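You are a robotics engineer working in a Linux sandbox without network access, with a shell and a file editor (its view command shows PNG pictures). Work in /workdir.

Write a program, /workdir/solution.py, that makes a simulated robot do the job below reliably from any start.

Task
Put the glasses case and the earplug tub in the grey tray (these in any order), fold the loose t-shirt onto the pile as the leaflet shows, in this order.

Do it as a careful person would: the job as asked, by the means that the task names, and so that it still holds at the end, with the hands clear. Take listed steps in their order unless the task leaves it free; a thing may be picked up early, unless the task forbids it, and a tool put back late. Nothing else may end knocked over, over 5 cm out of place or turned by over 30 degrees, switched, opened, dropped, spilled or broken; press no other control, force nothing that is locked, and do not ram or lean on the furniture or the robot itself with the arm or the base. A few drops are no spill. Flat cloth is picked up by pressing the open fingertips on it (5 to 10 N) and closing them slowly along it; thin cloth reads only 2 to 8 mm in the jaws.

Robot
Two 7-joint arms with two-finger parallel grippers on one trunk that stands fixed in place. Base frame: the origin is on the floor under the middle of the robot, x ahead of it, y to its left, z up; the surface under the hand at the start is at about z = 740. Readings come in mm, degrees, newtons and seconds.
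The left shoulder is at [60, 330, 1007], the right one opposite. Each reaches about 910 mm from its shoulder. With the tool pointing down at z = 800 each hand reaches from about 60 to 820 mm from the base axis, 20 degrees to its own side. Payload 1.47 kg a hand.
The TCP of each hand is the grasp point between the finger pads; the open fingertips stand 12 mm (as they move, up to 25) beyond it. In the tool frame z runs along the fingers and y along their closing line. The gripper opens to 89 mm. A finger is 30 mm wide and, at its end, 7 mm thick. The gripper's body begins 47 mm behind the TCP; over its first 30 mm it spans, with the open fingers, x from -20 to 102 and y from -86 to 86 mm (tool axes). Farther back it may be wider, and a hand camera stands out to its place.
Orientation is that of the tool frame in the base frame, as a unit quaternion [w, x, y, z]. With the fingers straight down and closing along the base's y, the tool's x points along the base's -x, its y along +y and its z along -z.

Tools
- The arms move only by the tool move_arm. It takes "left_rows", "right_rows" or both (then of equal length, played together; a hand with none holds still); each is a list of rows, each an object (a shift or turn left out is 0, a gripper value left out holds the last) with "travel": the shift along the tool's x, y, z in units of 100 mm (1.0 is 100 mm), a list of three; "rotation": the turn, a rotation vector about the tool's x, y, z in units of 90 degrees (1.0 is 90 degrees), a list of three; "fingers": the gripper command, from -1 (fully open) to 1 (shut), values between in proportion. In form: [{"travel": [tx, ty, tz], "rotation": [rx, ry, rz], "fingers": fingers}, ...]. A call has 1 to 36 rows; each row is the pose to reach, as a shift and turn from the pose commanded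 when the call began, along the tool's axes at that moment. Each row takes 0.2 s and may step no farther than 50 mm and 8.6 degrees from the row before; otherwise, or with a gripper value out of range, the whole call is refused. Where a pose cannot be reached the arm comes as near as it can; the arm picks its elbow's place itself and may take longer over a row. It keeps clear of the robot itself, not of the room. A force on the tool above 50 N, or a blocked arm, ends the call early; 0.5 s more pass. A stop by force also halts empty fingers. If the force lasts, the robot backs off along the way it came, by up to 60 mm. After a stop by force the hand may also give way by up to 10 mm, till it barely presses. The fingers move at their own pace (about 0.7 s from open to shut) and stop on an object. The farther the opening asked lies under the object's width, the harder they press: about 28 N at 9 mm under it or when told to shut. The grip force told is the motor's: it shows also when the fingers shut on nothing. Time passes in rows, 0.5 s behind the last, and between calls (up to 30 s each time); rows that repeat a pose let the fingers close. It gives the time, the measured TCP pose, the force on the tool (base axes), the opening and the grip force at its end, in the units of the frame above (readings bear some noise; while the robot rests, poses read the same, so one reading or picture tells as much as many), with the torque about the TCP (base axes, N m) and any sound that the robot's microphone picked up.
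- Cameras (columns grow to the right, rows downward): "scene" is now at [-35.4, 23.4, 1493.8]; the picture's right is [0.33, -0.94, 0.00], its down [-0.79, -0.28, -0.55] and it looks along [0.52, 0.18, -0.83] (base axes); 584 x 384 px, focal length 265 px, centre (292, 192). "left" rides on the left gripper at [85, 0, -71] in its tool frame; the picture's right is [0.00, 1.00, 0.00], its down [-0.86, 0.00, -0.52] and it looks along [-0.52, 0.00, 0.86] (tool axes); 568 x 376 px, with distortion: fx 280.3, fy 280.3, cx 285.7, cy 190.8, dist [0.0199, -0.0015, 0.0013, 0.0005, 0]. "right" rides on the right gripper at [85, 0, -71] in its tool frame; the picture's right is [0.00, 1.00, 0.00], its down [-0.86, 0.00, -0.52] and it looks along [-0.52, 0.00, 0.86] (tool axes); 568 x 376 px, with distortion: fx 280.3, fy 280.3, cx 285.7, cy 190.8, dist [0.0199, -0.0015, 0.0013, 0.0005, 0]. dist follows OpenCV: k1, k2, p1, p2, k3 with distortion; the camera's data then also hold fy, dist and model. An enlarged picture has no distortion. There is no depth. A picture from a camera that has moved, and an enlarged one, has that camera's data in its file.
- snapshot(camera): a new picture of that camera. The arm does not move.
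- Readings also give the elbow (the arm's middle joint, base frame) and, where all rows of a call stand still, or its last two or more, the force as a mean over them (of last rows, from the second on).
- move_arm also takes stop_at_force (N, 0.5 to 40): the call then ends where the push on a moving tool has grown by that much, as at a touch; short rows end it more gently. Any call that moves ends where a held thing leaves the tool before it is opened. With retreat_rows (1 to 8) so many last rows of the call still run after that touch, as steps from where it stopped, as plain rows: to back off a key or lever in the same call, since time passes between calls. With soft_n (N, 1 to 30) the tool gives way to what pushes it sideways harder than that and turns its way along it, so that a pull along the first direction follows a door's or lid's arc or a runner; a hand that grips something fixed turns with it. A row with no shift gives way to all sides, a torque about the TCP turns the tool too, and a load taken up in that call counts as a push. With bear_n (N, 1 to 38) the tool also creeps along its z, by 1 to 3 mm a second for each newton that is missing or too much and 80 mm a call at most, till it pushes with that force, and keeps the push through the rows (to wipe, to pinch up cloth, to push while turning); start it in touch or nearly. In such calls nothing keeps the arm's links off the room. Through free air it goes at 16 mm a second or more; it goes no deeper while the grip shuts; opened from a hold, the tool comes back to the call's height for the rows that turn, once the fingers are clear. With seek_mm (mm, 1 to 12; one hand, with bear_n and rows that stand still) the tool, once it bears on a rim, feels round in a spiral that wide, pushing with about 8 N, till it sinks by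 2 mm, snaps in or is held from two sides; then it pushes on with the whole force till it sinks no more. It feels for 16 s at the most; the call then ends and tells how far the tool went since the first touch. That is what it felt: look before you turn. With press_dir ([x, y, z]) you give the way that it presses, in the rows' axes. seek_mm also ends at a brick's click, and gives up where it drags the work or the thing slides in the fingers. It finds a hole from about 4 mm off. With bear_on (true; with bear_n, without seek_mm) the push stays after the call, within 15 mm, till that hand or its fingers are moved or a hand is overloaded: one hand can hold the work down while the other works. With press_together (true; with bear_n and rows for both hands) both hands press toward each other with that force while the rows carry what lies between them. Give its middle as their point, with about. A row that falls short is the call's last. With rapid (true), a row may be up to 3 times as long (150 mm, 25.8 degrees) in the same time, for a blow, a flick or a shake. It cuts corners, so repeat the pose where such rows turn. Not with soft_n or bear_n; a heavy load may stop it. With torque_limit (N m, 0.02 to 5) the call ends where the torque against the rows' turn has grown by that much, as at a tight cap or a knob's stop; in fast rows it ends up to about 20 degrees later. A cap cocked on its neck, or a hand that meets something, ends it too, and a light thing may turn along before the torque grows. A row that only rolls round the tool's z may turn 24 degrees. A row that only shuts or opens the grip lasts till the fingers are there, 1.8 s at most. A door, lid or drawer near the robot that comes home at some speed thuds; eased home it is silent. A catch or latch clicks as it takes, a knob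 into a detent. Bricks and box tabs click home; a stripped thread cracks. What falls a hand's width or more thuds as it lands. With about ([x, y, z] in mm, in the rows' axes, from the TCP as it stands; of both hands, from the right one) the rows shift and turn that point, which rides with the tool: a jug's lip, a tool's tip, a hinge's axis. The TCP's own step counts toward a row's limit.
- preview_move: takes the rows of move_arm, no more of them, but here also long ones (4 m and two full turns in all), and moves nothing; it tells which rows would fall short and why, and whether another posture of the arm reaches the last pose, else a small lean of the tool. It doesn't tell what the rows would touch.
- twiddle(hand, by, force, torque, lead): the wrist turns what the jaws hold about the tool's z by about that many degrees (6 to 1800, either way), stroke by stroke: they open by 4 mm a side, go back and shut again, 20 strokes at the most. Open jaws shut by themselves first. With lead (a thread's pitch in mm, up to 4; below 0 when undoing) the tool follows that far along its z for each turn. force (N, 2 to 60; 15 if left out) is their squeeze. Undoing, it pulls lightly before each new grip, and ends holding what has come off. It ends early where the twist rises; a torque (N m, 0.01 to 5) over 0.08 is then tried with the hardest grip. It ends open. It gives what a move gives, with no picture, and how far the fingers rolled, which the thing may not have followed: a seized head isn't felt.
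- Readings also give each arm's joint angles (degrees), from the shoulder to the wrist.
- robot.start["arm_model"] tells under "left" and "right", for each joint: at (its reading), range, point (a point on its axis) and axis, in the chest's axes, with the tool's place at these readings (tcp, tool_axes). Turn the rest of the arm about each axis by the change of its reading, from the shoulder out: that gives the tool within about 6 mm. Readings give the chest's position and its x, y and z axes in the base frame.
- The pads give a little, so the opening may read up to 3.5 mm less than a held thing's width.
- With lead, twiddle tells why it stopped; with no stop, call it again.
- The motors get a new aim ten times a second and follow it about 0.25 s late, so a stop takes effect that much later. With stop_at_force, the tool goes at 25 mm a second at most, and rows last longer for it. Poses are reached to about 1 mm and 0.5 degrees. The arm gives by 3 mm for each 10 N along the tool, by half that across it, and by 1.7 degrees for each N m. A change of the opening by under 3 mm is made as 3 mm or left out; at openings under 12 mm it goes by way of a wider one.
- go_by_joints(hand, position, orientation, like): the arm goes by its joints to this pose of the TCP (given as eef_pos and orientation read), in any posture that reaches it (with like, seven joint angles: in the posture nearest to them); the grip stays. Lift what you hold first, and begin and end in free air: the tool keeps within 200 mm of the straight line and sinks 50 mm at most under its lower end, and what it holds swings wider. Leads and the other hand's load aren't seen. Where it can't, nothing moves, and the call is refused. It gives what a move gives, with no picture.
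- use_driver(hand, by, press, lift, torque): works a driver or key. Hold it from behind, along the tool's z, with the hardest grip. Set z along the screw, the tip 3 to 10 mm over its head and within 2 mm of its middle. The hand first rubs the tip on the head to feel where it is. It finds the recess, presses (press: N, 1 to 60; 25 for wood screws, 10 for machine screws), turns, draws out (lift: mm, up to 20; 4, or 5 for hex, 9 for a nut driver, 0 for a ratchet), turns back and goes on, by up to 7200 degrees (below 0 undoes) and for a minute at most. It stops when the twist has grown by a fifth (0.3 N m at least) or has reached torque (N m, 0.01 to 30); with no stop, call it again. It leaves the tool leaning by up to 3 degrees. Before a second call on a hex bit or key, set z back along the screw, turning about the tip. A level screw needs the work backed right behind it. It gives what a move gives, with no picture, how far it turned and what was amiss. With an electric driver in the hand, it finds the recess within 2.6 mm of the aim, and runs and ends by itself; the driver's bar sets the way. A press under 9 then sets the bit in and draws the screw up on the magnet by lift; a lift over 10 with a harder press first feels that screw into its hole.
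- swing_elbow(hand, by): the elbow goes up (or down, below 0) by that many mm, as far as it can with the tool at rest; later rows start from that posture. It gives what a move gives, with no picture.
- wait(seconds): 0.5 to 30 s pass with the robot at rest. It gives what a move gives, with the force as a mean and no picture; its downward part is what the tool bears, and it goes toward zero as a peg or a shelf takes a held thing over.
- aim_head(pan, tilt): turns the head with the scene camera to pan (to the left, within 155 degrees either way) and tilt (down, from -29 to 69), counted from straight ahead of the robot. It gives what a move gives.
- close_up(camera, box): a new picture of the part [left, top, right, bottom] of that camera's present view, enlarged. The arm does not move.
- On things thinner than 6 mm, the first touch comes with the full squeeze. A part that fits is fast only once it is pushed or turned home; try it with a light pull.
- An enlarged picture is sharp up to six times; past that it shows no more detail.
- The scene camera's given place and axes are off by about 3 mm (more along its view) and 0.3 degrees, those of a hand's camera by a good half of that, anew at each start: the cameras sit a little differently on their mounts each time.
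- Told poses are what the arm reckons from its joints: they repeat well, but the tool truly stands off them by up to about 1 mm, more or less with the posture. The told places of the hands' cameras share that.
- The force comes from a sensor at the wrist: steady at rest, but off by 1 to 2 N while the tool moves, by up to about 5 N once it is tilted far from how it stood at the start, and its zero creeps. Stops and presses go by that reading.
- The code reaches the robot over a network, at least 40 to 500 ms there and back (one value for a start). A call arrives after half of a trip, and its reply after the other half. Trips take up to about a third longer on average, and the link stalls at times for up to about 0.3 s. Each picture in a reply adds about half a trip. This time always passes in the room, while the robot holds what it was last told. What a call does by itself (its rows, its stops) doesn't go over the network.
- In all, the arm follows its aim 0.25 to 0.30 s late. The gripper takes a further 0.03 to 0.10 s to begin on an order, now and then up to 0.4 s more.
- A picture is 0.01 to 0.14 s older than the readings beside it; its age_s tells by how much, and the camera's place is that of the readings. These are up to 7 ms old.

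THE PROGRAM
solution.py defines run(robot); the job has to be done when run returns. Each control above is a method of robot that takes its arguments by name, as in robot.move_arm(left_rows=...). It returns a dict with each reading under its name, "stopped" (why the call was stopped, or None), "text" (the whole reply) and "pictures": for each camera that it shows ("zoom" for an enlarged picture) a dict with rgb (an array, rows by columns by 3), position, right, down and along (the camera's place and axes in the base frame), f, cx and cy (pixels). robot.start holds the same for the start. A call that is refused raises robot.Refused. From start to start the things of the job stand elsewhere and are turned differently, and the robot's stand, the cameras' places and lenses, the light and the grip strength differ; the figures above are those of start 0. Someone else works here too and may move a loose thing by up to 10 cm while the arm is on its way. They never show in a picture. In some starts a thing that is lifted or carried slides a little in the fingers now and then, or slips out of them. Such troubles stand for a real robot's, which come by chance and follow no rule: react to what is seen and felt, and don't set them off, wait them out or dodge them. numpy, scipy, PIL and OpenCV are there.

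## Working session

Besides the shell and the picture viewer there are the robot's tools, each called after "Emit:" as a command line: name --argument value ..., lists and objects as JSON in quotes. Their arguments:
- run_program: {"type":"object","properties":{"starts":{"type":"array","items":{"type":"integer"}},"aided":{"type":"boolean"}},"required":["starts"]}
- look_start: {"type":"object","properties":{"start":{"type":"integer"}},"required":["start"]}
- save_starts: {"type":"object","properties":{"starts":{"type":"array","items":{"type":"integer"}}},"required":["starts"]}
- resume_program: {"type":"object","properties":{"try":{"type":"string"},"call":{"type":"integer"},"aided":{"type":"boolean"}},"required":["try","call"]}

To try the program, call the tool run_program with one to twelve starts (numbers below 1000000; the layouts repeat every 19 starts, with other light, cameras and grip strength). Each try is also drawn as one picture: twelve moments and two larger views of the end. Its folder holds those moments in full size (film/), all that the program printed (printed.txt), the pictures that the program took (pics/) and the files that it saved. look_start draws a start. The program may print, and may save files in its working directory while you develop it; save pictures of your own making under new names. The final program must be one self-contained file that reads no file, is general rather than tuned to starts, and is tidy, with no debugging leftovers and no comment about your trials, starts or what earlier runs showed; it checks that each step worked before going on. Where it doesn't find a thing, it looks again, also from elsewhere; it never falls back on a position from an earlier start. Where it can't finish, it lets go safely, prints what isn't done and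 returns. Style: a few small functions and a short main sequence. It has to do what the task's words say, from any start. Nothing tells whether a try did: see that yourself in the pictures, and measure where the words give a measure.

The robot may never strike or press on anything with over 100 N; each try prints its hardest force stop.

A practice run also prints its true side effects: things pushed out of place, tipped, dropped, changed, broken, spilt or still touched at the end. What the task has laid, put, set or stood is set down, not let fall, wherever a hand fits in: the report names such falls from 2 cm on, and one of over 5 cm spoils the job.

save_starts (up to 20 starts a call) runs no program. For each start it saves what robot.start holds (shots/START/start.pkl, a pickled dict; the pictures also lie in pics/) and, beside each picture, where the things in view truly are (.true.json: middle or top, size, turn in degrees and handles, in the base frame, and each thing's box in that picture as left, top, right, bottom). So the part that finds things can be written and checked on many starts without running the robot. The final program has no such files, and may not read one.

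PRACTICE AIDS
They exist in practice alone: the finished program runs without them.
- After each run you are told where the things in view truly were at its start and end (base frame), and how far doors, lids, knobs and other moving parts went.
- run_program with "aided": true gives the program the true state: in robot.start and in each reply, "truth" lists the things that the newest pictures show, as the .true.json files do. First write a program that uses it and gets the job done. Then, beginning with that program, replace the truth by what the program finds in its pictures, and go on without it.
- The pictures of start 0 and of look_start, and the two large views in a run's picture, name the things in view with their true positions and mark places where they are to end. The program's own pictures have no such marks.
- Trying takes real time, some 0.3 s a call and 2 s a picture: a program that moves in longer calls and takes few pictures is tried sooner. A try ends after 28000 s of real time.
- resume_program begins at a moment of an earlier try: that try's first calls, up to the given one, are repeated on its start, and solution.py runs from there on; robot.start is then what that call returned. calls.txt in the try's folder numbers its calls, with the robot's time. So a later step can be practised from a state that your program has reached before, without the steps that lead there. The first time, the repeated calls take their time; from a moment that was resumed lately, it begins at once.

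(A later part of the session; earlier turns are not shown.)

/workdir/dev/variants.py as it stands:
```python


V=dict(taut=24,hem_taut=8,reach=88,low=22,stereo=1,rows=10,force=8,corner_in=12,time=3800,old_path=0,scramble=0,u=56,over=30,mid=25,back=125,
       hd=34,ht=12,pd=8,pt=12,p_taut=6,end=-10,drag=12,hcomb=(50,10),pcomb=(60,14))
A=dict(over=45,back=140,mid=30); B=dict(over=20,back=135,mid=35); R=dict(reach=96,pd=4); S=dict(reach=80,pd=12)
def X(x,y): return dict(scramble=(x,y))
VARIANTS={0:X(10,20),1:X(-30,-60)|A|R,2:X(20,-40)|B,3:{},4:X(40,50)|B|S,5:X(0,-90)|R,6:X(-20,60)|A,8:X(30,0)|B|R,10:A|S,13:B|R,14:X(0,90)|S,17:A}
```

```bash
cd /workdir; cat dev/src/a_head.py dev/src/b_vision.py
```

```text
"""Puts the earplug tub and the glasses case in the tray, then folds the loose t-shirt onto the pile.

Lengths are in mm and angles in degrees, in the base frame. The shirt is folded on the free part of the
table, left of the pile, with its collar to the left.
"""
from collections import namedtuple

import cv2
import numpy as np
from scipy.ndimage import binary_fill_holes, map_coordinates
from scipy.optimize import least_squares
from scipy.spatial.transform import Rotation

LEFT, RIGHT = HANDS = ("left", "right")
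TABLE_Z, PILE_Z = 740.0, 779.0
PILE_LENGTH, PILE_WIDTH = 362.0, 286.0
TRAY_LENGTH, TRAY_WIDTH, TRAY_RIM_Z, TRAY_FLOOR_Z = 260.0, 120.0, 770.0, 744.0

# One half of the flat shirt's outline, as (distance from the collar, distance from the middle line).
NECK, SHOULDER, SLEEVE, CUFF, ARMPIT, HEM = np.array(
    [[0, 77], [59, 210], [188, 358], [299, 289], [284, 240], [682, 236]], float)


class Setback(Exception):
    """A step did not work out; the message says what was seen or felt."""


def unit(angle):
    return np.array([np.cos(np.radians(angle)), np.sin(np.radians(angle))])


def bearing(vector):
    return np.degrees(np.arctan2(vector[1], vector[0]))


def nearest_turn(angle, to, period=360):
    return to + (angle - to + period / 2) % period - period / 2


class Frame(namedtuple("Frame", "origin angle")):
    """A place and a direction on the table; its points are given as (along, to the left)."""

    def axes(self):
        return np.array([unit(self.angle), unit(self.angle + 90)])

    def at(self, points):
        return self.origin + np.asarray(points, float) @ self.axes()

    def local(self, points):
        return (np.asarray(points, float) - self.origin) @ self.axes().T


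# ---------------------------------------------------------------- seeing

CELL = 2.0
GRID = np.stack(np.meshgrid(np.arange(60, 1160, CELL), np.arange(-700, 1200, CELL), indexing="ij"), -1)
PILE_GRID = np.stack(np.meshgrid(np.arange(-240, 240, CELL), np.arange(-200, 200, CELL), indexing="ij"), -1)


def project(picture, points):
    """Pixel positions of points in the base frame."""
    rays = points - picture["position"]
    depth = np.maximum(rays @ picture["along"], 1.0)
    x = np.clip(rays @ picture["right"] / depth, -2, 2)
    y = np.clip(rays @ picture["down"] / depth, -2, 2)
    k1, k2, p1, p2, k3 = picture.get("dist", np.zeros(5))
    r2 = x * x + y * y
    radial = 1 + r2 * (k1 + r2 * (k2 + r2 * k3))
    x, y = x * radial + 2 * p1 * x * y + p2 * (r2 + 2 * x * x), y * radial + p1 * (r2 + 2 * y * y) + 2 * p2 * x * y
    return np.stack([picture["cx"] + picture["f"] * x, picture["cy"] + picture.get("fy", picture["f"]) * y], -1)


def from_above(picture, z):
    """The picture's colours on the table grid, as if all lay at height z; black where it doesn't see."""
    pixels = project(picture, np.dstack([GRID, np.full(GRID.shape[:2], z)])).astype(np.float32) - 0.5
    smooth = cv2.GaussianBlur(picture["rgb"].astype(np.float32), (0, 0), 0.7)
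    return np.moveaxis(cv2.remap(smooth, pixels, None, cv2.INTER_LINEAR), -1, 0)


def sample(values, points):
    """The values of a map on the table grid at these points."""
    return map_coordinates(values, ((points - GRID[0, 0]) / CELL).T, order=1, mode="nearest", output=float)


def is_orange(r, g, b):
    return (r > 40) & (g < 0.72 * r) & (b < 0.56 * r)


def is_blue(r, g, b):
    return (b > 35) & (r < 0.62 * b) & (g < 0.9 * b)


def is_green(r, g, b):
    return (g > 35) & (r < 0.78 * g) & (b < 0.82 * g)


def is_dark_grey(r, g, b):
    bright, dim = np.maximum.reduce([r, g, b]), np.minimum.reduce([r, g, b])
    grey = (bright > 0) & (dim > 0.65 * bright)
    return grey & (g < 0.74 * np.median(g[grey])) if grey.any() else grey


def within(frame, along, across):
    """Mask of a rectangle in a frame, given by its two ranges."""
    a, b = np.moveaxis(frame.local(GRID), -1, 0)
    return (a > along[0]) & (a < along[1]) & (b > across[0]) & (b < across[1])


def near(point, radius):
    return np.linalg.norm(GRID - point, axis=-1) < radius


def morph(mask, operation, size):
    kernel = cv2.getStructuringElement(cv2.MORPH_ELLIPSE, (int(size / CELL) | 1,) * 2)
    return cv2.morphologyEx(mask.astype(np.uint8), operation, kernel) > 0


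def largest(mask):
    """The largest patch of a mask, with its holes filled."""
    count, labels, stats, _ = cv2.connectedComponentsWithStats(mask.astype(np.uint8))
    if count < 2:
        return mask
    return binary_fill_holes(labels == 1 + np.argmax(stats[1:, cv2.CC_STAT_AREA]))


def area(mask):
    return mask.sum() * CELL ** 2


def footprint(picture, colour, low, high):
    """Where an upright thing of that colour stands that reaches from height low to height high."""
    return colour(*from_above(picture, low)) & colour(*from_above(picture, high))


def bounding_box(mask):
    """Frame in the middle of a mask's smallest rectangle, along its long side; and its length and width."""
    middle, (length, width), angle = cv2.minAreaRect(GRID[mask].astype(np.float32))
    if length < width:
        length, width, angle = width, length, angle + 90
    return Frame(np.array(middle), angle), length + CELL, width + CELL


def corner(mask, direction):
    """The mask's outermost corner in a direction, as a frame that points into the mask."""
    points = GRID[mask]
    if len(points) < 100:
        raise Setback("no cloth where a corner should be")
    height = points @ unit(direction)
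    tip = points[height > height.max() - 1.5].mean(0)
    return Frame(tip, bearing(points[np.linalg.norm(points - tip, axis=1) < 50].mean(0) - tip))


def far_corner(mask):
    """The corner on the mask's far side that stands out most from its middle."""
    rays = GRID[mask] - GRID[mask].mean(0)
    rays = rays[rays[:, 0] > 0.3 * rays[:, 0].max()]
    return corner(mask, bearing(rays[np.argmax(np.linalg.norm(rays, axis=1))]))


def trace(*corners, spacing=12):
    """Evenly spaced points along a chain of corners."""
    return np.vstack([np.linspace(p, q, int(np.linalg.norm(np.subtract(q, p)) / spacing) + 1, endpoint=False)
                      for p, q in zip(corners, corners[1:])])


def fit_outline(mask, outline, guesses):
    """The frame in which an outline lies best on the mask's edge, and the share of it within 12 mm of that."""
    inside = mask.astype(np.uint8)
    depth = cv2.distanceTransform(inside, cv2.DIST_L2, 5) - cv2.distanceTransform(1 - inside, cv2.DIST_L2, 5)
    depth = CELL * (depth - 0.5 * np.sign(depth))

    def gaps(p):
        return sample(depth, Frame(p[:2], p[2]).at(outline))

    def refine(guess):
        p = np.array([*guess.origin, guess.angle])
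        for scale in (30, 5):
            result = least_squares(gaps, p, loss="cauchy", f_scale=scale, x_scale=[1, 1, 0.2], max_nfev=40)
            p = result.x
        return result

    best = min(map(refine, guesses), key=lambda result: result.cost)
    return Frame(best.x[:2], best.x[2]), np.mean(np.abs(best.fun) < 12)


def find_pile(picture):
    """Frame in the middle of the pile, pointing to its collar."""
    solid = morph(footprint(picture, is_orange, TABLE_Z + 10, PILE_Z - 3), cv2.MORPH_OPEN, 6)
    solid = binary_fill_holes(morph(solid, cv2.MORPH_CLOSE, 14)).astype(np.float32)
    cover = [cv2.blur(solid, (int((PILE_WIDTH + rim) / CELL), int((PILE_LENGTH + rim) / CELL))) for rim in (-20, 40)]
    middle = GRID[np.unravel_index(np.argmax(cover[0] - 0.7 * cover[1]), solid.shape)]
    x, y = PILE_LENGTH / 2 - 5, PILE_WIDTH / 2 - 4
    outline = trace((x - 45, y), (-x, y), (-x, -y), (x - 45, -y))
    pile, match = fit_outline(solid > 0, outline, [Frame(middle, angle) for angle in (-12, 0, 12)])
    return pile if match > 0.6 else None


def find_tray(picture, pile):
    """Frame in the middle of the tray, along it and pointing left."""
    def outlined(r, g, b):
        dark = is_dark_grey(r, g, b) | is_green(r, g, b) | is_blue(r, g, b)
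        return binary_fill_holes(morph(dark & (GRID[..., 0] > pile.origin[0] - PILE_LENGTH / 2), cv2.MORPH_CLOSE, 8))

    solid = morph(footprint(picture, outlined, TABLE_Z + 2, TRAY_RIM_Z), cv2.MORPH_OPEN, 50)
    count, labels = cv2.connectedComponents(solid.astype(np.uint8))
    for label in range(1, count):
        tray, length, width = bounding_box(labels == label)
        if abs(length - TRAY_LENGTH) < 25 and abs(width - TRAY_WIDTH) < 22:
            return Frame(tray.origin, nearest_turn(tray.angle, 90, 180))
    return None


def fit_tray(picture, tray):
    """The frame near a first estimate in which the picture steps from dark to light all round the tray's rim."""
    light = np.log(from_above(picture, TRAY_RIM_Z).sum(0) + 10)
    half = np.array([TRAY_LENGTH, TRAY_WIDTH]) / 2 - 2
    rim = trace((1, 1), (-1, 1), (-1, -1), (1, -1), (1, 1), spacing=0.12)

    def contrast(frame):
        return np.clip(sample(light, frame.at(rim * (half + 3))) - sample(light, frame.at(rim * (half - 3))), 0, 0.4).sum()

    for step in (4, 1):
        shifts = step * np.arange(-5, 6)
        tray = max((Frame(tray.origin + (x, y), tray.angle + turn) for x in shifts for y in shifts
                    for turn in step * np.arange(-1, 1.1, 0.5)), key=contrast)
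    return tray


Thing = namedtuple("Thing", "name colour low high length width place")
TUB = Thing("earplug tub", is_green, 26, 34, 50, 50, 84)
CASE = Thing("glasses case", is_blue, 10, 33, 148, 53, -36)


def find_thing(picture, thing, pile):
    """Frame in the middle of a thing, and the height it stands at; its colour shows from low to high above that."""
    for floor in (PILE_Z, TRAY_FLOOR_Z):
        solid = footprint(picture, thing.colour, floor + thing.low, floor + thing.high)
        solid = largest(morph(solid, cv2.MORPH_CLOSE, 14))
        if area(solid) > 0.35 * thing.length * thing.width:
            place = bounding_box(solid)[0]
            if floor != PILE_Z or np.all(np.abs(pile.local(place.origin)) < [PILE_LENGTH / 2, PILE_WIDTH / 2]):
                return place, floor
    return None, None


def cloth_mask(picture, pile, around=None):
    """The loose shirt on the table, or its part within a hand's breadth of a point."""
    free = (GRID[..., 0] > pile.origin[0] - 215) & ~within(pile, (-215, 235), (-200, PILE_WIDTH / 2 + 8))
    mask = morph(is_orange(*from_above(picture, TABLE_Z + 4)) & free, cv2.MORPH_CLOSE, 8)
    return largest(morph(mask if around is None else mask & near(around, 110), cv2.MORPH_OPEN, 6))


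def find_shirt(mask, least_match):
    """Frame at the collar, pointing to the hem, of a shirt whose collar and far side lie flat; else None."""
    top = trace(NECK * (1, -1), (22, -30), (22, 30), NECK, SHOULDER, (3 * SHOULDER + SLEEVE) / 4)
    guesses = [Frame(corner(mask, angle + 35).origin - Frame(0, angle).at(HEM), angle) for angle in range(-150, -80, 15)]
    shirt, match = fit_outline(mask, np.vstack([top, trace((7 * ARMPIT + HEM) / 8, HEM)]), guesses)
    collar_miss = np.linalg.norm(fit_outline(mask, top, [shirt])[0].origin - shirt.origin)
    hem_miss = np.linalg.norm(corner(mask, shirt.angle + 35).origin - shirt.at(HEM))
    return shirt if match > least_match and collar_miss < 30 and hem_miss < 70 else None


def shade(light):
    """How bright each point is beside the cloth around it; the lettering is darker."""
    return light / np.maximum(cv2.morphologyEx(light, cv2.MORPH_CLOSE, np.ones((13, 13))), 1)


def is_face_up(picture, shirt):
    """Whether the print shows that the shirt bears on its chest."""
    chest = shade(from_above(picture, TABLE_Z + 4)[0])[within(shirt, (135, 225), (-70, 70))]
    return np.percentile(chest, 6) < 0.82


def end_point(mask, strip, side):
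    """The point on the end of a strip that lies a finger's breadth in from its left (1) or right (-1) side."""
    if area(mask) < 3000:
        raise Setback("no cloth where the end of the shirt should be")
    along, across = strip.local(GRID[mask]).T * [[1], [side]]
    lane = across[along > along.max() - 80].max() - 25
    return strip.at((along[np.abs(across - lane) < 12].max(), side * lane))


def edge_point(mask, shirt, out):
    """The point on a shirt's upper edge that lies so far out from its middle line, in the shirt's frame."""
    along, across = shirt.local(GRID[mask]).T
    lane = np.abs(across - out) < 4
    if not lane.any():
        raise Setback("no cloth where the shoulder should be")
    return np.array([along[lane].min(), out])


def relief(pictures, pile):
    """Heights above the pile and colours on the pile's grid: at each point the height at which the pictures agree best."""
    def weave(picture):
        light = np.log(picture["rgb"].sum(2, dtype=np.float32) + 30)
        fine = cv2.GaussianBlur(light, (0, 0), 0.6) - cv2.GaussianBlur(light, (0, 0), 4)
        return np.dstack([fine / np.sqrt(cv2.GaussianBlur(fine * fine, (0, 0), 4) + 1e-5), picture["rgb"].astype(np.float32)])

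    images, levels, costs, colours = list(map(weave, pictures)), np.arange(-42, 80, 2.0), [], []
    for level in levels:
        points = np.dstack([pile.at(PILE_GRID), np.full(PILE_GRID.shape[:2], PILE_Z + level)])
        views = np.array([cv2.remap(image, project(picture, points).astype(np.float32) - 0.5, None, cv2.INTER_CUBIC)
                          for picture, image in zip(pictures, images)])
        costs.append(cv2.GaussianBlur(views[..., 0].var(0), (0, 0), 2.5))
        colours.append(np.median(views[..., 1:], 0))
    best = cv2.medianBlur(np.argmin(costs, 0).astype(np.uint8), 7)
    return levels[best], np.moveaxis(np.take_along_axis(np.array(colours), best[None, ..., None], 0)[0], -1, 0)


def on_the_pile(heights, colours):
    """Mask on the pile's grid of the cloth that lies on top of the pile."""
    return largest(morph(is_orange(*colours) & (heights > 7), cv2.MORPH_OPEN, 12))


def bumps(heights, colours, limit):
    """Up to four places where the shirt on the pile stands up from its usual height by more than the limit."""
    top = morph(on_the_pile(heights, colours), cv2.MORPH_ERODE, 12)
    excess = (cv2.GaussianBlur(heights, (0, 0), 2) - np.median(heights[top])) * top if top.any() else 0 * heights
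    found = []
    while excess.max() > limit and len(found) < 4:
        found.append(PILE_GRID[np.unravel_index(np.argmax(excess), top.shape)])
        excess[np.linalg.norm(PILE_GRID - found[-1], axis=-1) < 55] = 0
    return found


def flaws(heights, colours):
    """What is amiss with the shirt on the pile, by the leaflet's measures."""
    top = on_the_pile(heights, colours)
    ink = (shade(colours[0]) < 0.8) & morph(top, cv2.MORPH_ERODE, 40) & (PILE_GRID[..., 0] < 50)
    if area(ink) < 1200:
        return ["its front is not on top"]
    edges = np.array([PILE_GRID[top].min(0) - 3, PILE_GRID[top].max(0) + 3])
    size = np.array([PILE_LENGTH, PILE_WIDTH])
    margins = [np.argmax(view[view.any(1)], axis=1) * CELL for view in (top, top[:, ::-1], top.T)]
    printed = np.median(PILE_GRID[ink], 0)
    neck = np.all(np.abs(PILE_GRID - printed - (135, 0)) < (15, 35), axis=-1)
    _log("  numbers", edges.T.ravel(), edges[1] - edges[0], [np.median(m) - m.min() for m in margins], printed, area(ink), "neck", np.median(heights[neck]), np.median(heights[top]))
    tests = {"its edges are not on the pile's": np.abs(edges - [-size / 2, size / 2]).max() > 25,
             "it is not the pile's size": np.abs(edges[1] - edges[0] - size).max() > 25,
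             "something sticks out": max(np.median(margin) - margin.min() for margin in margins) > 17,
             "something stands up": len(bumps(heights, colours, 17)) > 0,
             "its collar is off the middle": abs(printed[1] - edges[:, 1].mean()) > 25,
             "its collar does not lie flat": np.median(heights[neck]) > np.median(heights[top]) + 2}
    return [flaw for flaw, found in tests.items() if found]
```

```bash
cd /workdir; cat dev/src/c_motion.py dev/src/d_tray.py dev/src/z_dev.py; cat dev/build.py
```

```text
# ---------------------------------------------------------------- moving

SHOULDERS = {LEFT: np.array([60.0, 330, 1007]), RIGHT: np.array([60.0, -330, 1007])}
TIP = 24.0  # how far the shut fingertips stand beyond the TCP
WRIST_NEAREST, WRIST_FARTHEST, TIP_FARTHEST = 170.0, 622.0, 875.0
UP = np.array([0, 0, 1.0, 0, 0, 0])


def aim(point, z, heading, lean=(0, 0)):
    """A hand's pose: the fingertips' place, the side that its camera is on, and how the fingers lean from upright."""
    return np.array([*point, z, heading, *lean], float)


HOME = {LEFT: aim((450, 400), 1030, 10), RIGHT: aim((450, -250), 1030, 10)}
PARKED = {LEFT: aim((280, 700), 1056, 40), RIGHT: aim((290, -450), 1100, -10)}


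def leaned(lean):
    lean = np.atleast_2d(lean)
    return Rotation.from_rotvec(np.c_[lean[:, 1], -lean[:, 0], np.zeros(len(lean))], degrees=True)


def outward(hand, point):
    return bearing(point[:2] - SHOULDERS[hand][:2])


def in_reach(hand, target, direction=None, margin=0):
    """The aim with the least added lean, outward or in the given direction, at which the wrist can be there."""
    out = unit(outward(hand, target))
    extras = np.arange(-40, 110, 0.25)
    leans = target[4:] + extras[:, None] * (out if direction is None else unit(direction))
    wrists = target[:3] + leaned(leans).apply([*(-76 * out), 271]) - SHOULDERS[hand]
    distance = np.linalg.norm(wrists, axis=1)
    excess = np.max([WRIST_NEAREST - distance, 90 - wrists[:, :2] @ out, distance - WRIST_FARTHEST], axis=0)
    excess = np.maximum(excess + margin, 0)
    return np.r_[target[:4], leans[np.argmin(10 * excess + np.abs(extras))]]


def drawn_in(hand, target):
    """The aim, no farther ahead than the hand can stretch."""
    _, y, z = target[:3] - SHOULDERS[hand]
    return np.r_[min(target[0], SHOULDERS[hand][0] + np.sqrt(max(TIP_FARTHEST ** 2 - y * y - z * z, 0))), target[1:]]


def tool_poses(hand, aims):
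    """TCP places and orientations for a list of aims."""
    aims = np.array([in_reach(hand, target) for target in aims])
    turns = leaned(aims[:, 4:]) * Rotation.from_euler("xz", np.c_[np.full(len(aims), 180), aims[:, 3]], degrees=True)
    return aims[:, :3] - turns.apply([0, 0, TIP]), turns


def in_rows(starts, ends, step):
    """Aims for the rows of a straight move of one or both hands, each row as long as is allowed."""
    shares = np.linspace(0, 1, 25)
    effort = np.full(len(shares) - 1, 1e-6)
    for hand in ends:
        places, turns = tool_poses(hand, starts[hand] + np.outer(shares, ends[hand] - starts[hand]))
        effort = np.maximum.reduce([effort, np.linalg.norm(np.diff(places, axis=0), axis=1) / step,
                                    np.degrees((turns[:-1].inv() * turns[1:]).magnitude()) / 7.5])
    total = np.r_[0, np.cumsum(effort)]
    rows = np.interp(np.linspace(0, total[-1], int(total[-1]) + 2)[1:], total, shares)
    return [{hand: starts[hand] + share * (ends[hand] - starts[hand]) for hand in ends} for share in rows]


def within_row_limits(steps):
    """Each hand's shifts and turns, with rows put in wherever a step would be too long for one row."""
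    paths = {hand: np.r_[np.zeros((1, 6)), rows] for hand, rows in steps.items()}
    sizes = [np.linalg.norm(np.diff(path, axis=0).reshape(-1, 2, 3), axis=2) / (49.5, 8.5) for path in paths.values()]
    counts = np.max(sizes, axis=(0, 2)).astype(int) + 1
    return {hand: np.vstack([np.linspace(p, q, count + 1)[1:] for p, q, count in zip(path, path[1:], counts)])
            for hand, path in paths.items()}


class Arms:
    """Both arms, with the aims and finger openings that they were last given."""

    def __init__(self, robot):
        self.robot, self.reading, self.aims = robot, robot.start, {}
        self.openings = {hand: self.width(hand) for hand in HANDS}

    def width(self, hand):
        return self.reading[hand + "_gripper_width"]

    def has_cloth(self, hand):
        return self.openings[hand] == 0 and self.width(hand) > 0.6

    def pose(self, hand):
        turn = Rotation.from_quat(np.roll(self.reading[hand + "_orientation"], -1))
        return np.array(self.reading[hand + "_eef_pos"], float), turn

    def tip(self, hand):
        place, turn = self.pose(hand)
        return place + turn.apply([0, 0, TIP])

    def force(self, hand):
        return np.array(self.reading[hand + "_force"], float)

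    def set_posture(self, hand, target):
        """Goes to an aim by the joints, with the elbow up."""
        (place,), turns = tool_poses(hand, [target])
        side = 1 if hand == RIGHT else -1
        swing, far = outward(hand, place), np.linalg.norm((place - SHOULDERS[hand])[:2])
        like = [side * swing, -85 + far / 5, 0, 205 - far / 4, 0, 80, side * (swing - target[3])]
        self.reading = self.robot.go_by_joints(hand=hand, position=place.tolist(), like=[float(a) for a in like],
                                               orientation=np.roll(turns.as_quat()[0], 1).tolist())
        self.aims[hand] = target

    def send(self, steps, **options):
        """One call; steps holds for each hand its rows as (shift, turn, opening)."""
        rows = {hand + "_rows": [{"travel": (np.asarray(shift) / 100).tolist(), "rotation": (np.asarray(turn) / 90).tolist(),
                                  "fingers": float(np.clip(1 - opening / 44.5, -1, 1))}
                                 for shift, turn, opening in steps[hand]] for hand in steps}
        self.reading = self.robot.move_arm(**rows, **options)

    def play(self, rows, **options):
        """Plays rows of aims from where the hands are; returns how many of them were done."""
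        steps, places = {}, {}
        for hand in rows[0]:
            place, turn = self.pose(hand)
            places[hand], turns = tool_poses(hand, [row[hand] for row in rows])
            steps[hand] = np.c_[turn.inv().apply(places[hand] - place), (turn.inv() * turns).as_rotvec(degrees=True)]
        self.send({hand: [(row[:3], row[3:], self.openings[hand]) for row in path[:36]]
                   for hand, path in within_row_limits(steps).items()}, **options)
        miss = np.max([np.linalg.norm(places[hand] - self.pose(hand)[0], axis=1) for hand in places], axis=0)
        done = len(rows) if miss[-1] < 8 else int(np.argmin(miss))
        self.aims.update(rows[max(done - 1, 0)])
        return done

    def move(self, *goals, step=45):
        """Moves through goals, each with an aim for one hand or both."""
        rows, starts = [], dict(self.aims)
        for goal in goals:
            rows += in_rows(starts, goal, step)
            starts.update(goal)
        stalls = 0
        while rows:
            done = self.play(rows[:35])
            rows, stalls = rows[done:], stalls + (done < min(3, len(rows)))
            if any(self.openings[hand] == 0 and not self.has_cloth(hand) for hand in HANDS):
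                raise Setback("a hand holds no cloth")
            if stalls > 2 or "force" in (self.reading["stopped"] or ""):
                raise Setback(f"an arm stopped short: {self.reading['stopped'] or 'out of reach'}")

    def feel_down(self, hand, z, force):
        """Lowers a hand to height z or until it touches; tells whether it touched."""
        target = self.aims[hand] + (z - self.aims[hand][2]) * UP
        self.play(in_rows(self.aims, {hand: target}, 8), stop_at_force=force)
        self.aims[hand] = np.r_[self.tip(hand), target[3:]]
        return self.reading["stopped"] is not None

    def fingers(self, hands, opening, rows=1, shift=(0, 0), **options):
        """Opens or shuts the fingers evenly over so many rows, on the spot or with a level shift."""
        shares = np.linspace(0, 1, rows + 1)[1:]
        self.send({hand: [(self.pose(hand)[1].inv().apply(share * np.r_[shift, 0]), np.zeros(3),
                           share * opening + (1 - share) * self.openings[hand]) for share in shares] for hand in hands}, **options)
        self.openings.update(dict.fromkeys(hands, opening))
        self.aims.update({hand: self.aims[hand] + np.r_[shift, 0, 0, 0, 0] for hand in hands})

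    def rise(self, hands, z):
        self.move({hand: self.aims[hand] + max(z - self.aims[hand][2], 0) * UP for hand in hands})

    def straighten_up(self):
        """Brings both arms home with their elbows up, a posture that they lose in long work near the shoulders."""
        for hand in (RIGHT, LEFT):
            try:
                self.set_posture(hand, HOME[hand])
            except self.robot.Refused:
                self.reading = self.robot.swing_elbow(hand=hand, by=300)

    def go_home(self):
        self.rise(HANDS, TABLE_Z + 140)
        self.move(HOME)
        if any(abs(self.reading[hand + "_joint angles"][2]) > 20 for hand in HANDS):
            self.straighten_up()

    def look(self, camera):
        return self.robot.snapshot(camera=camera)["pictures"][camera]

    def zoom(self, scene, frame, along, across):
        """An enlarged scene picture of a rectangle in a frame."""
        corners = frame.at([(a, b) for a in along for b in across])
        pixels = project(scene, np.c_[corners, np.full(4, TABLE_Z + 20)]).clip(0, scene["rgb"].shape[1::-1])
        box = [int(p) for p in (*pixels.min(0), *pixels.max(0))]
        return self.robot.close_up(camera="scene", box=box)["pictures"]["zoom"]


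# ---------------------------------------------------------------- the things for the tray

HEAD_VIEWS = [(15, 52), (0, 48), (-15, 58), (30, 55)]
CARRY_Z = PILE_Z + 14  # the underside of a carried thing, low so that a slip does no harm
GRIP_Z = 6  # the fingertips above that underside


def search(arms, find, what):
    """Looks from one view after another until find makes something of the scene picture."""
    arms.go_home()
    arms.move(PARKED)
    for pan, tilt in HEAD_VIEWS:
        arms.robot.aim_head(pan=pan, tilt=tilt)
        found = find(arms.look("scene"))
        if found is not None:
            arms.move(HOME)
            return found
    raise Setback(f"the {what} is nowhere to be seen")


def locate_pile(arms):
    """The pile, found in the scene picture and measured with the right hand's camera."""
    pile = search(arms, find_pile, "pile")
    arms.move({RIGHT: aim(pile.at((10, 150)), 1080, 90)})
    return find_pile(arms.look(RIGHT)) or pile


def locate_tray(arms, pile):
    """The tray, found in the scene picture and measured with the right hand's camera."""
    tray = search(arms, lambda scene: find_tray(arms.zoom(scene, pile, (-200, 450), (-300, 300)), pile), "tray")
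    arms.move({RIGHT: aim(tray.at((55, 10)), 970, tray.angle)})
    return fit_tray(arms.look(RIGHT), tray)


def grip_heading(thing, place, other):
    """Across the case; for the round tub, so that no finger comes down between it and the other thing."""
    if thing is CASE:
        return nearest_turn(place.angle, 45, 180)
    if other is None or np.linalg.norm(other.origin - place.origin) > 140:
        return 90
    closest = other.at((np.clip(other.local(place.origin)[0], -50, 50), 0))
    return nearest_turn(bearing(closest - place.origin), 45, 180)


def pick_up(arms, thing, pile, place):
    """Homes in on a thing with the hand's camera, grips it and lifts it."""
    heading = nearest_turn(place.angle, 45, 180) if thing is CASE else 90
    arms.move({RIGHT: aim(place.origin, PILE_Z + 130, heading)})
    arms.fingers([RIGHT], 80)
    for _ in range(6):
        picture = arms.look(RIGHT)
        place, floor = find_thing(picture, thing, pile)
        if place is None:
            raise Setback(f"the {thing.name} is not under the hand")
        heading = grip_heading(thing, place, find_thing(picture, CASE, pile)[0])
        above = aim(place.origin, floor + 65, heading)
        if np.abs(above - arms.aims[RIGHT])[:3].max() < 5:
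            break
        arms.move({RIGHT: np.r_[above[:2], arms.aims[RIGHT][2], above[3:]]}, {RIGHT: above})
    if arms.feel_down(RIGHT, floor + GRIP_Z, 6) and arms.tip(RIGHT)[2] > floor + GRIP_Z + 8:
        raise Setback(f"a finger came down on something beside the {thing.name}")
    arms.fingers([RIGHT], thing.width - 10)
    if abs(arms.width(RIGHT) - thing.width) > 6:
        raise Setback(f"the {thing.name} is not in the fingers")
    arms.rise([RIGHT], CARRY_Z + GRIP_Z)


def set_down(arms, thing, tray):
    """Carries the held thing to its place in the tray, lowers it till it stands and lets go."""
    arms.move({RIGHT: aim(tray.at((thing.place, 0)), CARRY_Z + GRIP_Z, tray.angle)}, step=30)
    if arms.width(RIGHT) < thing.width - 6:
        raise Setback(f"the {thing.name} slipped out of the fingers")
    arms.feel_down(RIGHT, TRAY_FLOOR_Z - 4, 4)
    arms.fingers([RIGHT], thing.width + 13)
    arms.rise([RIGHT], PILE_Z + 120)


def stow(arms, thing, pile):
    """Puts a thing in its place in the tray, until the hand's camera sees it standing there."""
    for attempt in range(6):
        try:
            tray = locate_tray(arms, pile)
            place, _ = find_thing(arms.look(RIGHT), thing, pile)
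            if place is not None and np.all(np.abs(tray.local(place.origin) - (thing.place, 0)) < (16, 28)):
                return True
            pick_up(arms, thing, pile, search(arms, lambda scene: find_thing(scene, thing, pile)[0], thing.name))
            set_down(arms, thing, tray)
        except Setback as setback:
            print(f"Trying the {thing.name} again: {setback}.")
            arms.fingers([RIGHT], thing.width + 13)
    return False


# ================================================================ development harness
import pickle as _pk, time as _tm, traceback as _tb, functools as _ft
np.set_printoptions(precision=0, suppress=True, linewidth=200)
_T0 = _tm.time(); _N = [0]; _S = {}
def _log(*a):
    with open("log.txt", "a") as f: print(*a, file=f)
def _truth(a):
    t = a.get("truth") or []
    t = t.get("things", []) if isinstance(t, dict) else t
    for x in t:
        if "own_corners" in x: _log("      truth", {k: v for k, v in x.items() if k in ("own_corners", "neck", "top_z", "middle", "size")})
class _Proxy:
    def __init__(s, robot): s.r = robot; s.start = robot.start; s.Refused = robot.Refused
    def __getattr__(s, name):
        f = getattr(s.r, name)
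        def call(**kw):
            a = f(**kw); _N[0] += 1
            line = f"   {_N[0]} {name} "
            if "left_eef_pos" in a and name not in ("snapshot", "close_up", "aim_head"):
                n = len(kw.get("left_rows") or kw.get("right_rows") or [])
                line += f"n{n} t={a['t']} rt={_tm.time()-_T0:.0f} "
                for h in HANDS:
                    if h + "_rows" in kw or kw.get("hand") == h:
                        line += f"|{h[0]} {np.array(a[h+'_eef_pos'])} F{np.array(a[h+'_force'])} w{a[h+'_gripper_width']} J{np.array(a[h+'_joint angles'])} "
                odd = [l for l in a["text"].split("\n") if not l.startswith(("t:", "left_", "right_", "chest", "head", "left joints allow", "right joints allow", "truth"))]
                line += f" {a['stopped'] or ''} " + (("NOTE " + " ".join(odd)[:220]) if odd else "")
            else: line += str(kw.get("camera", ""))
            _log(line)
            if name == "close_up" or kw.get("camera") == "scene": _truth(a)
            return a
        return call
def _short(v):
    if isinstance(v, Frame): return f"F({np.round(v.origin)},{v.angle:.1f})"
    if isinstance(v, Thing): return v.name
    if isinstance(v, np.ndarray): return str(np.round(v)) if v.size < 8 else ""
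    if isinstance(v, (tuple, list)): return "(" + ",".join(filter(None, map(_short, v))) + ")"
    if isinstance(v, dict): return "" if "rgb" in v else "{" + ",".join(f"{k}:{_short(x)}" for k, x in v.items()) + "}"
    if isinstance(v, (float, int, np.floating)): return f"{v:.2f}"
    return "None" if v is None else ""
def _wrap(name, step):
    f = globals()[name]
    @_ft.wraps(f)
    def g(*a, **k):
        if step:
            _log(f"> {name} @{_N[0]} " + " ".join(filter(None, map(_short, a))))
            _S[f"{name}@{_N[0]}"] = dict(aims={h: v.tolist() for h, v in a[0].aims.items()}, openings={h: float(v) for h, v in a[0].openings.items()},
                                         frames=[(x.origin.tolist(), float(x.angle)) for x in a if isinstance(x, Frame)])
            _pk.dump(_S, open("steps.pkl", "wb"))
        r = f(*a, **k)
        if r is not None or not step: _log(f"  = {name} {_short(r)}")
        return r
    globals()[name] = g
for _n in STEPS.split():
    if _n in globals(): _wrap(_n, True)
for _n in VALUES.split():
    if _n in globals(): _wrap(_n, False)
_run = run
def run(robot):
    p = _Proxy(robot)
    n = RESUME["start"] if RESUME else min(IDS, key=lambda k: np.linalg.norm(np.subtract(IDS[k], robot.start["right_eef_pos"])))
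    V.update(VARIANTS.get(n, {})); _log("start", n, V)
    try:
        if RESUME:
            _N[0] = RESUME["call"]; arms = Arms(p); arms.reading = p.wait(seconds=0.5)
            arms.aims = {h: np.array(v) for h, v in RESUME["aims"].items()}; arms.openings = dict(RESUME["openings"])
            pile = Frame(np.array(RESUME["pile"][0]), RESUME["pile"][1])
            exec(RESUME["code"], globals(), dict(arms=arms, pile=pile))
        else: _run(p)
    except Exception as e:
        _log(_tb.format_exc()); print("EXC", repr(e)[:200])
    try:
        a = p.snapshot(camera="scene"); _truth(a)
    except Exception: pass
    print("rt", round(_tm.time() - _T0), "calls", _N[0])
"""build.py final | dev [extra.py] | resume TRY step@call 'code' [extra.py]"""
import sys,glob,pickle
src=''.join(open(f).read() for f in sorted(glob.glob('/workdir/dev/src/[a-y]_*.py')))
mode=sys.argv[1]
if mode!='final':
    resume=None; extra=sys.argv[2:] 
    if mode=='resume':
        S=pickle.load(open(f'/workdir/runs/{sys.argv[2]}/steps.pkl','rb')); s=S[sys.argv[3]]
        resume=dict(call=int(sys.argv[3].split('@')[1]),aims=s['aims'],openings=s['openings'],pile=s['frames'][0],code=sys.argv[4],start=int(sys.argv[2].split('start')[1])); extra=sys.argv[5:]
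    for e in extra: src+='\n\n'+open(e).read()
    import json; ids={n:pickle.load(open(f'/workdir/shots/{n}/start.pkl','rb'))['right_eef_pos'] for n in range(19)}
    ids={n:[float(x) for x in v] for n,v in ids.items()}
    src+=open('/workdir/dev/variants.py').read()
    src+=f'''
IDS={ids!r}
RESUME={resume!r}
STEPS="locate_pile stow pick_up set_down trail stretch_out free_hem turn_over spread_face_down fold_far_side fold_hem lay_on_pile measure_strip fold_shirt smooth_down clear_pile put_down"
VALUES="find_pile fit_tray find_thing find_shirt is_face_up tauten"
'''+open('/workdir/dev/src/z_dev.py').read()
open('/workdir/solution.py','w').write(src); compile(src,'s','exec'); print(len(src.splitlines()),'lines')
```

```bash
cd /workdir; sed -n 1,60p dev/zooms.py; sed -n 1,60p dev/scans.py; python3 dev/scans.py 040 1,2,3,6,8,10,13,14,17 '[0,2]' 3 2>&1 | tail -20
```

```text
"""zooms.py RUN starts [mm/px] [slice] -> /tmp/a.png : every bench zoom of a try, from above"""
import sys,glob,re,pickle; sys.path.insert(0,'/workdir/dev')
from vis import *
run=sys.argv[1]; S=float(sys.argv[3]) if len(sys.argv)>3 else 3.5
ims=[];labels=[]
for s in sys.argv[2].split(','):
    d=f'/workdir/runs/{run}_start{s}'
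    px,py=next(v['frames'][0][0] for v in pickle.load(open(d+'/steps.pkl','rb')).values() if v['frames'])
    Z=[p for p in sorted(glob.glob(d+'/pics/*zoom.png'),key=lambda p:int(p.split('/')[-1].split('_')[0]))]
    Z=[p for p in Z if np.all(np.abs(project(load(p),[px,py+800,740])-[292,192])<[292,192])]
    if len(sys.argv)>4: Z=eval('Z['+sys.argv[4]+']')
    for p in Z: ims.append(top(load(p),z=744,x=(px-240,px+400),y=(py+100,py+1000),s=S,grid=False)); labels.append(s+':'+p.split('/')[-1][:3])
sheet(ims,max(1,1800//ims[0].shape[1]),'/tmp/a.png',labels)
"""scans.py RUN starts slice [cols] -> /tmp/a.png"""
import sys,re,time,glob,pickle; sys.path.insert(0,'/workdir/dev')
import numpy as np, cv2
from vis import load, sheet
from relief import pictures
src=''.join(open(f).read() for f in sorted(glob.glob('/workdir/dev/src/[a-y]_*.py')))+open('/workdir/dev/variants.py').read()
G={'_log':lambda *a:None}; exec(src,G); globals().update({k:v for k,v in G.items() if k not in('load','sheet','pictures','__name__')})
ims=[];L=[]
for s in sys.argv[2].split(','):
    d=f'/workdir/runs/{sys.argv[1]}_start{s}'; log=open(d+'/log.txt').read(); P=pictures(d)
    o,a=next(v['frames'][0] for v in pickle.load(open(d+'/steps.pkl','rb')).values() if v['frames']); pile=Frame(np.array(o),a)
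    ms=list(re.finditer(r'stereo pile (\d+)',log))
    for k in eval(sys.argv[3]):
        if k>=len(ms): continue
        at=int(ms[k].group(1)); h,rgb=relief([load(p) for c,p in P if c>at][:4],pile)
        col=cv2.applyColorMap(np.clip(h*255/60,0,255).astype(np.uint8),cv2.COLORMAP_TURBO)[...,::-1]*is_orange(*rgb)[...,None]
        a,b=(np.ascontiguousarray(i[::-1,::-1][10:-10,12:-12]) for i in (np.moveaxis(rgb,0,-1).clip(0,255).astype(np.uint8),col))
        cv2.rectangle(a,(88-71,110-90),(88+71,110+90),(0,0,255),1)
        ims.append(np.hstack([a,b])); L.append(f'{s}.{k}')
sheet(ims,int(sys.argv[4]) if len(sys.argv)>4 else 4,'/tmp/a.png',L)
```

View /tmp/a.png

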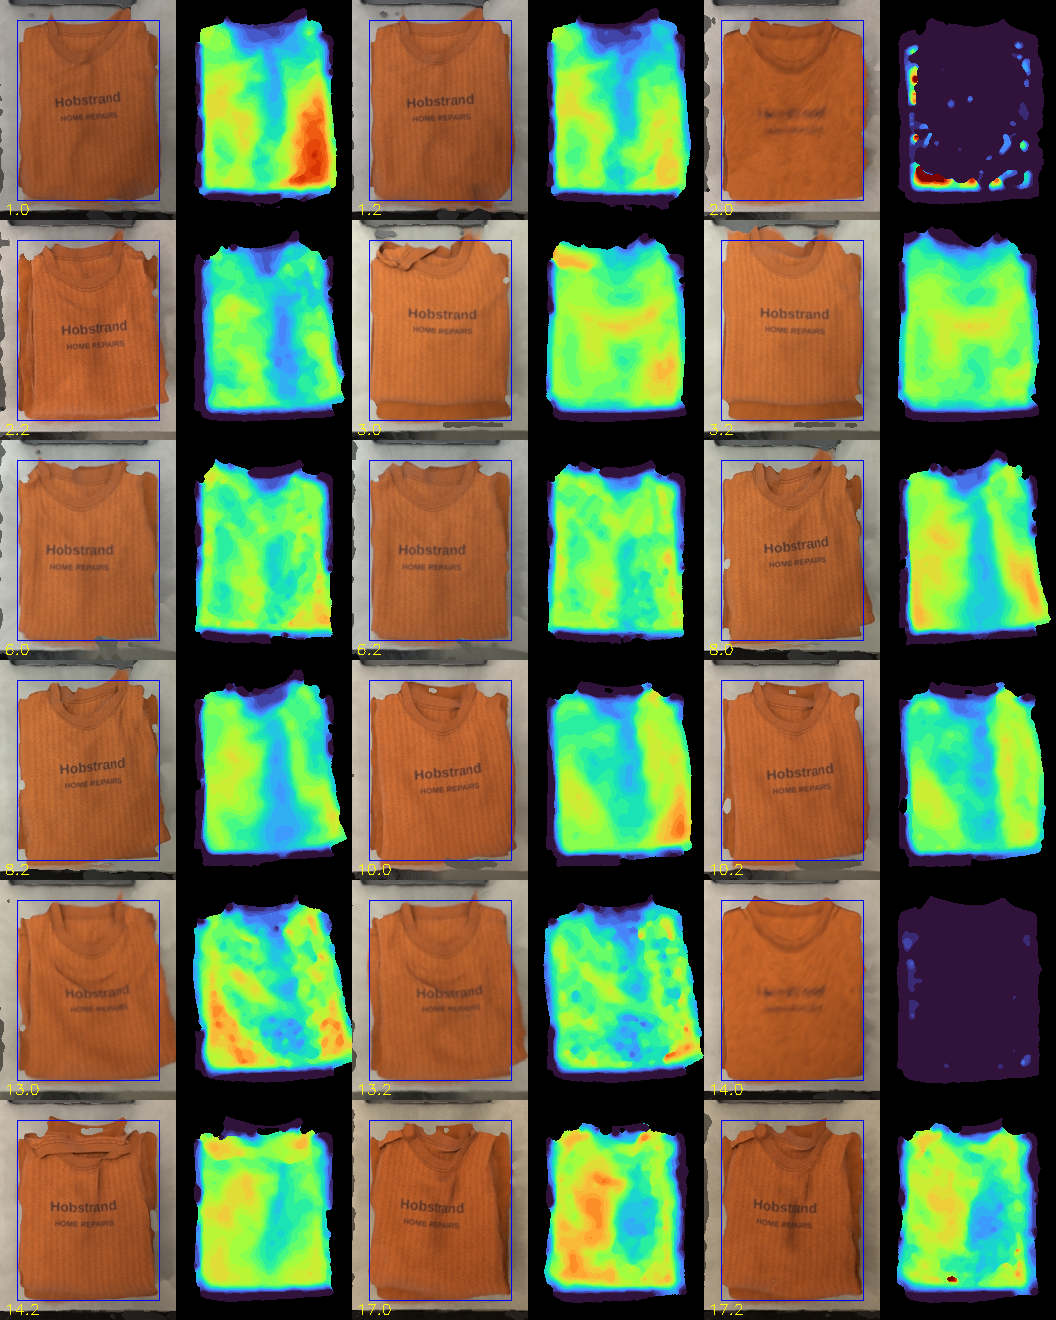

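```bash
cd /workdir; python3 dev/zooms.py 040 0,1,2,3,4,5 4.5; cp /tmp/a.png /tmp/a1.png;  python3 dev/zooms.py 040 6,8,10,13,14,17 4.5
```

```text
(no output)
```

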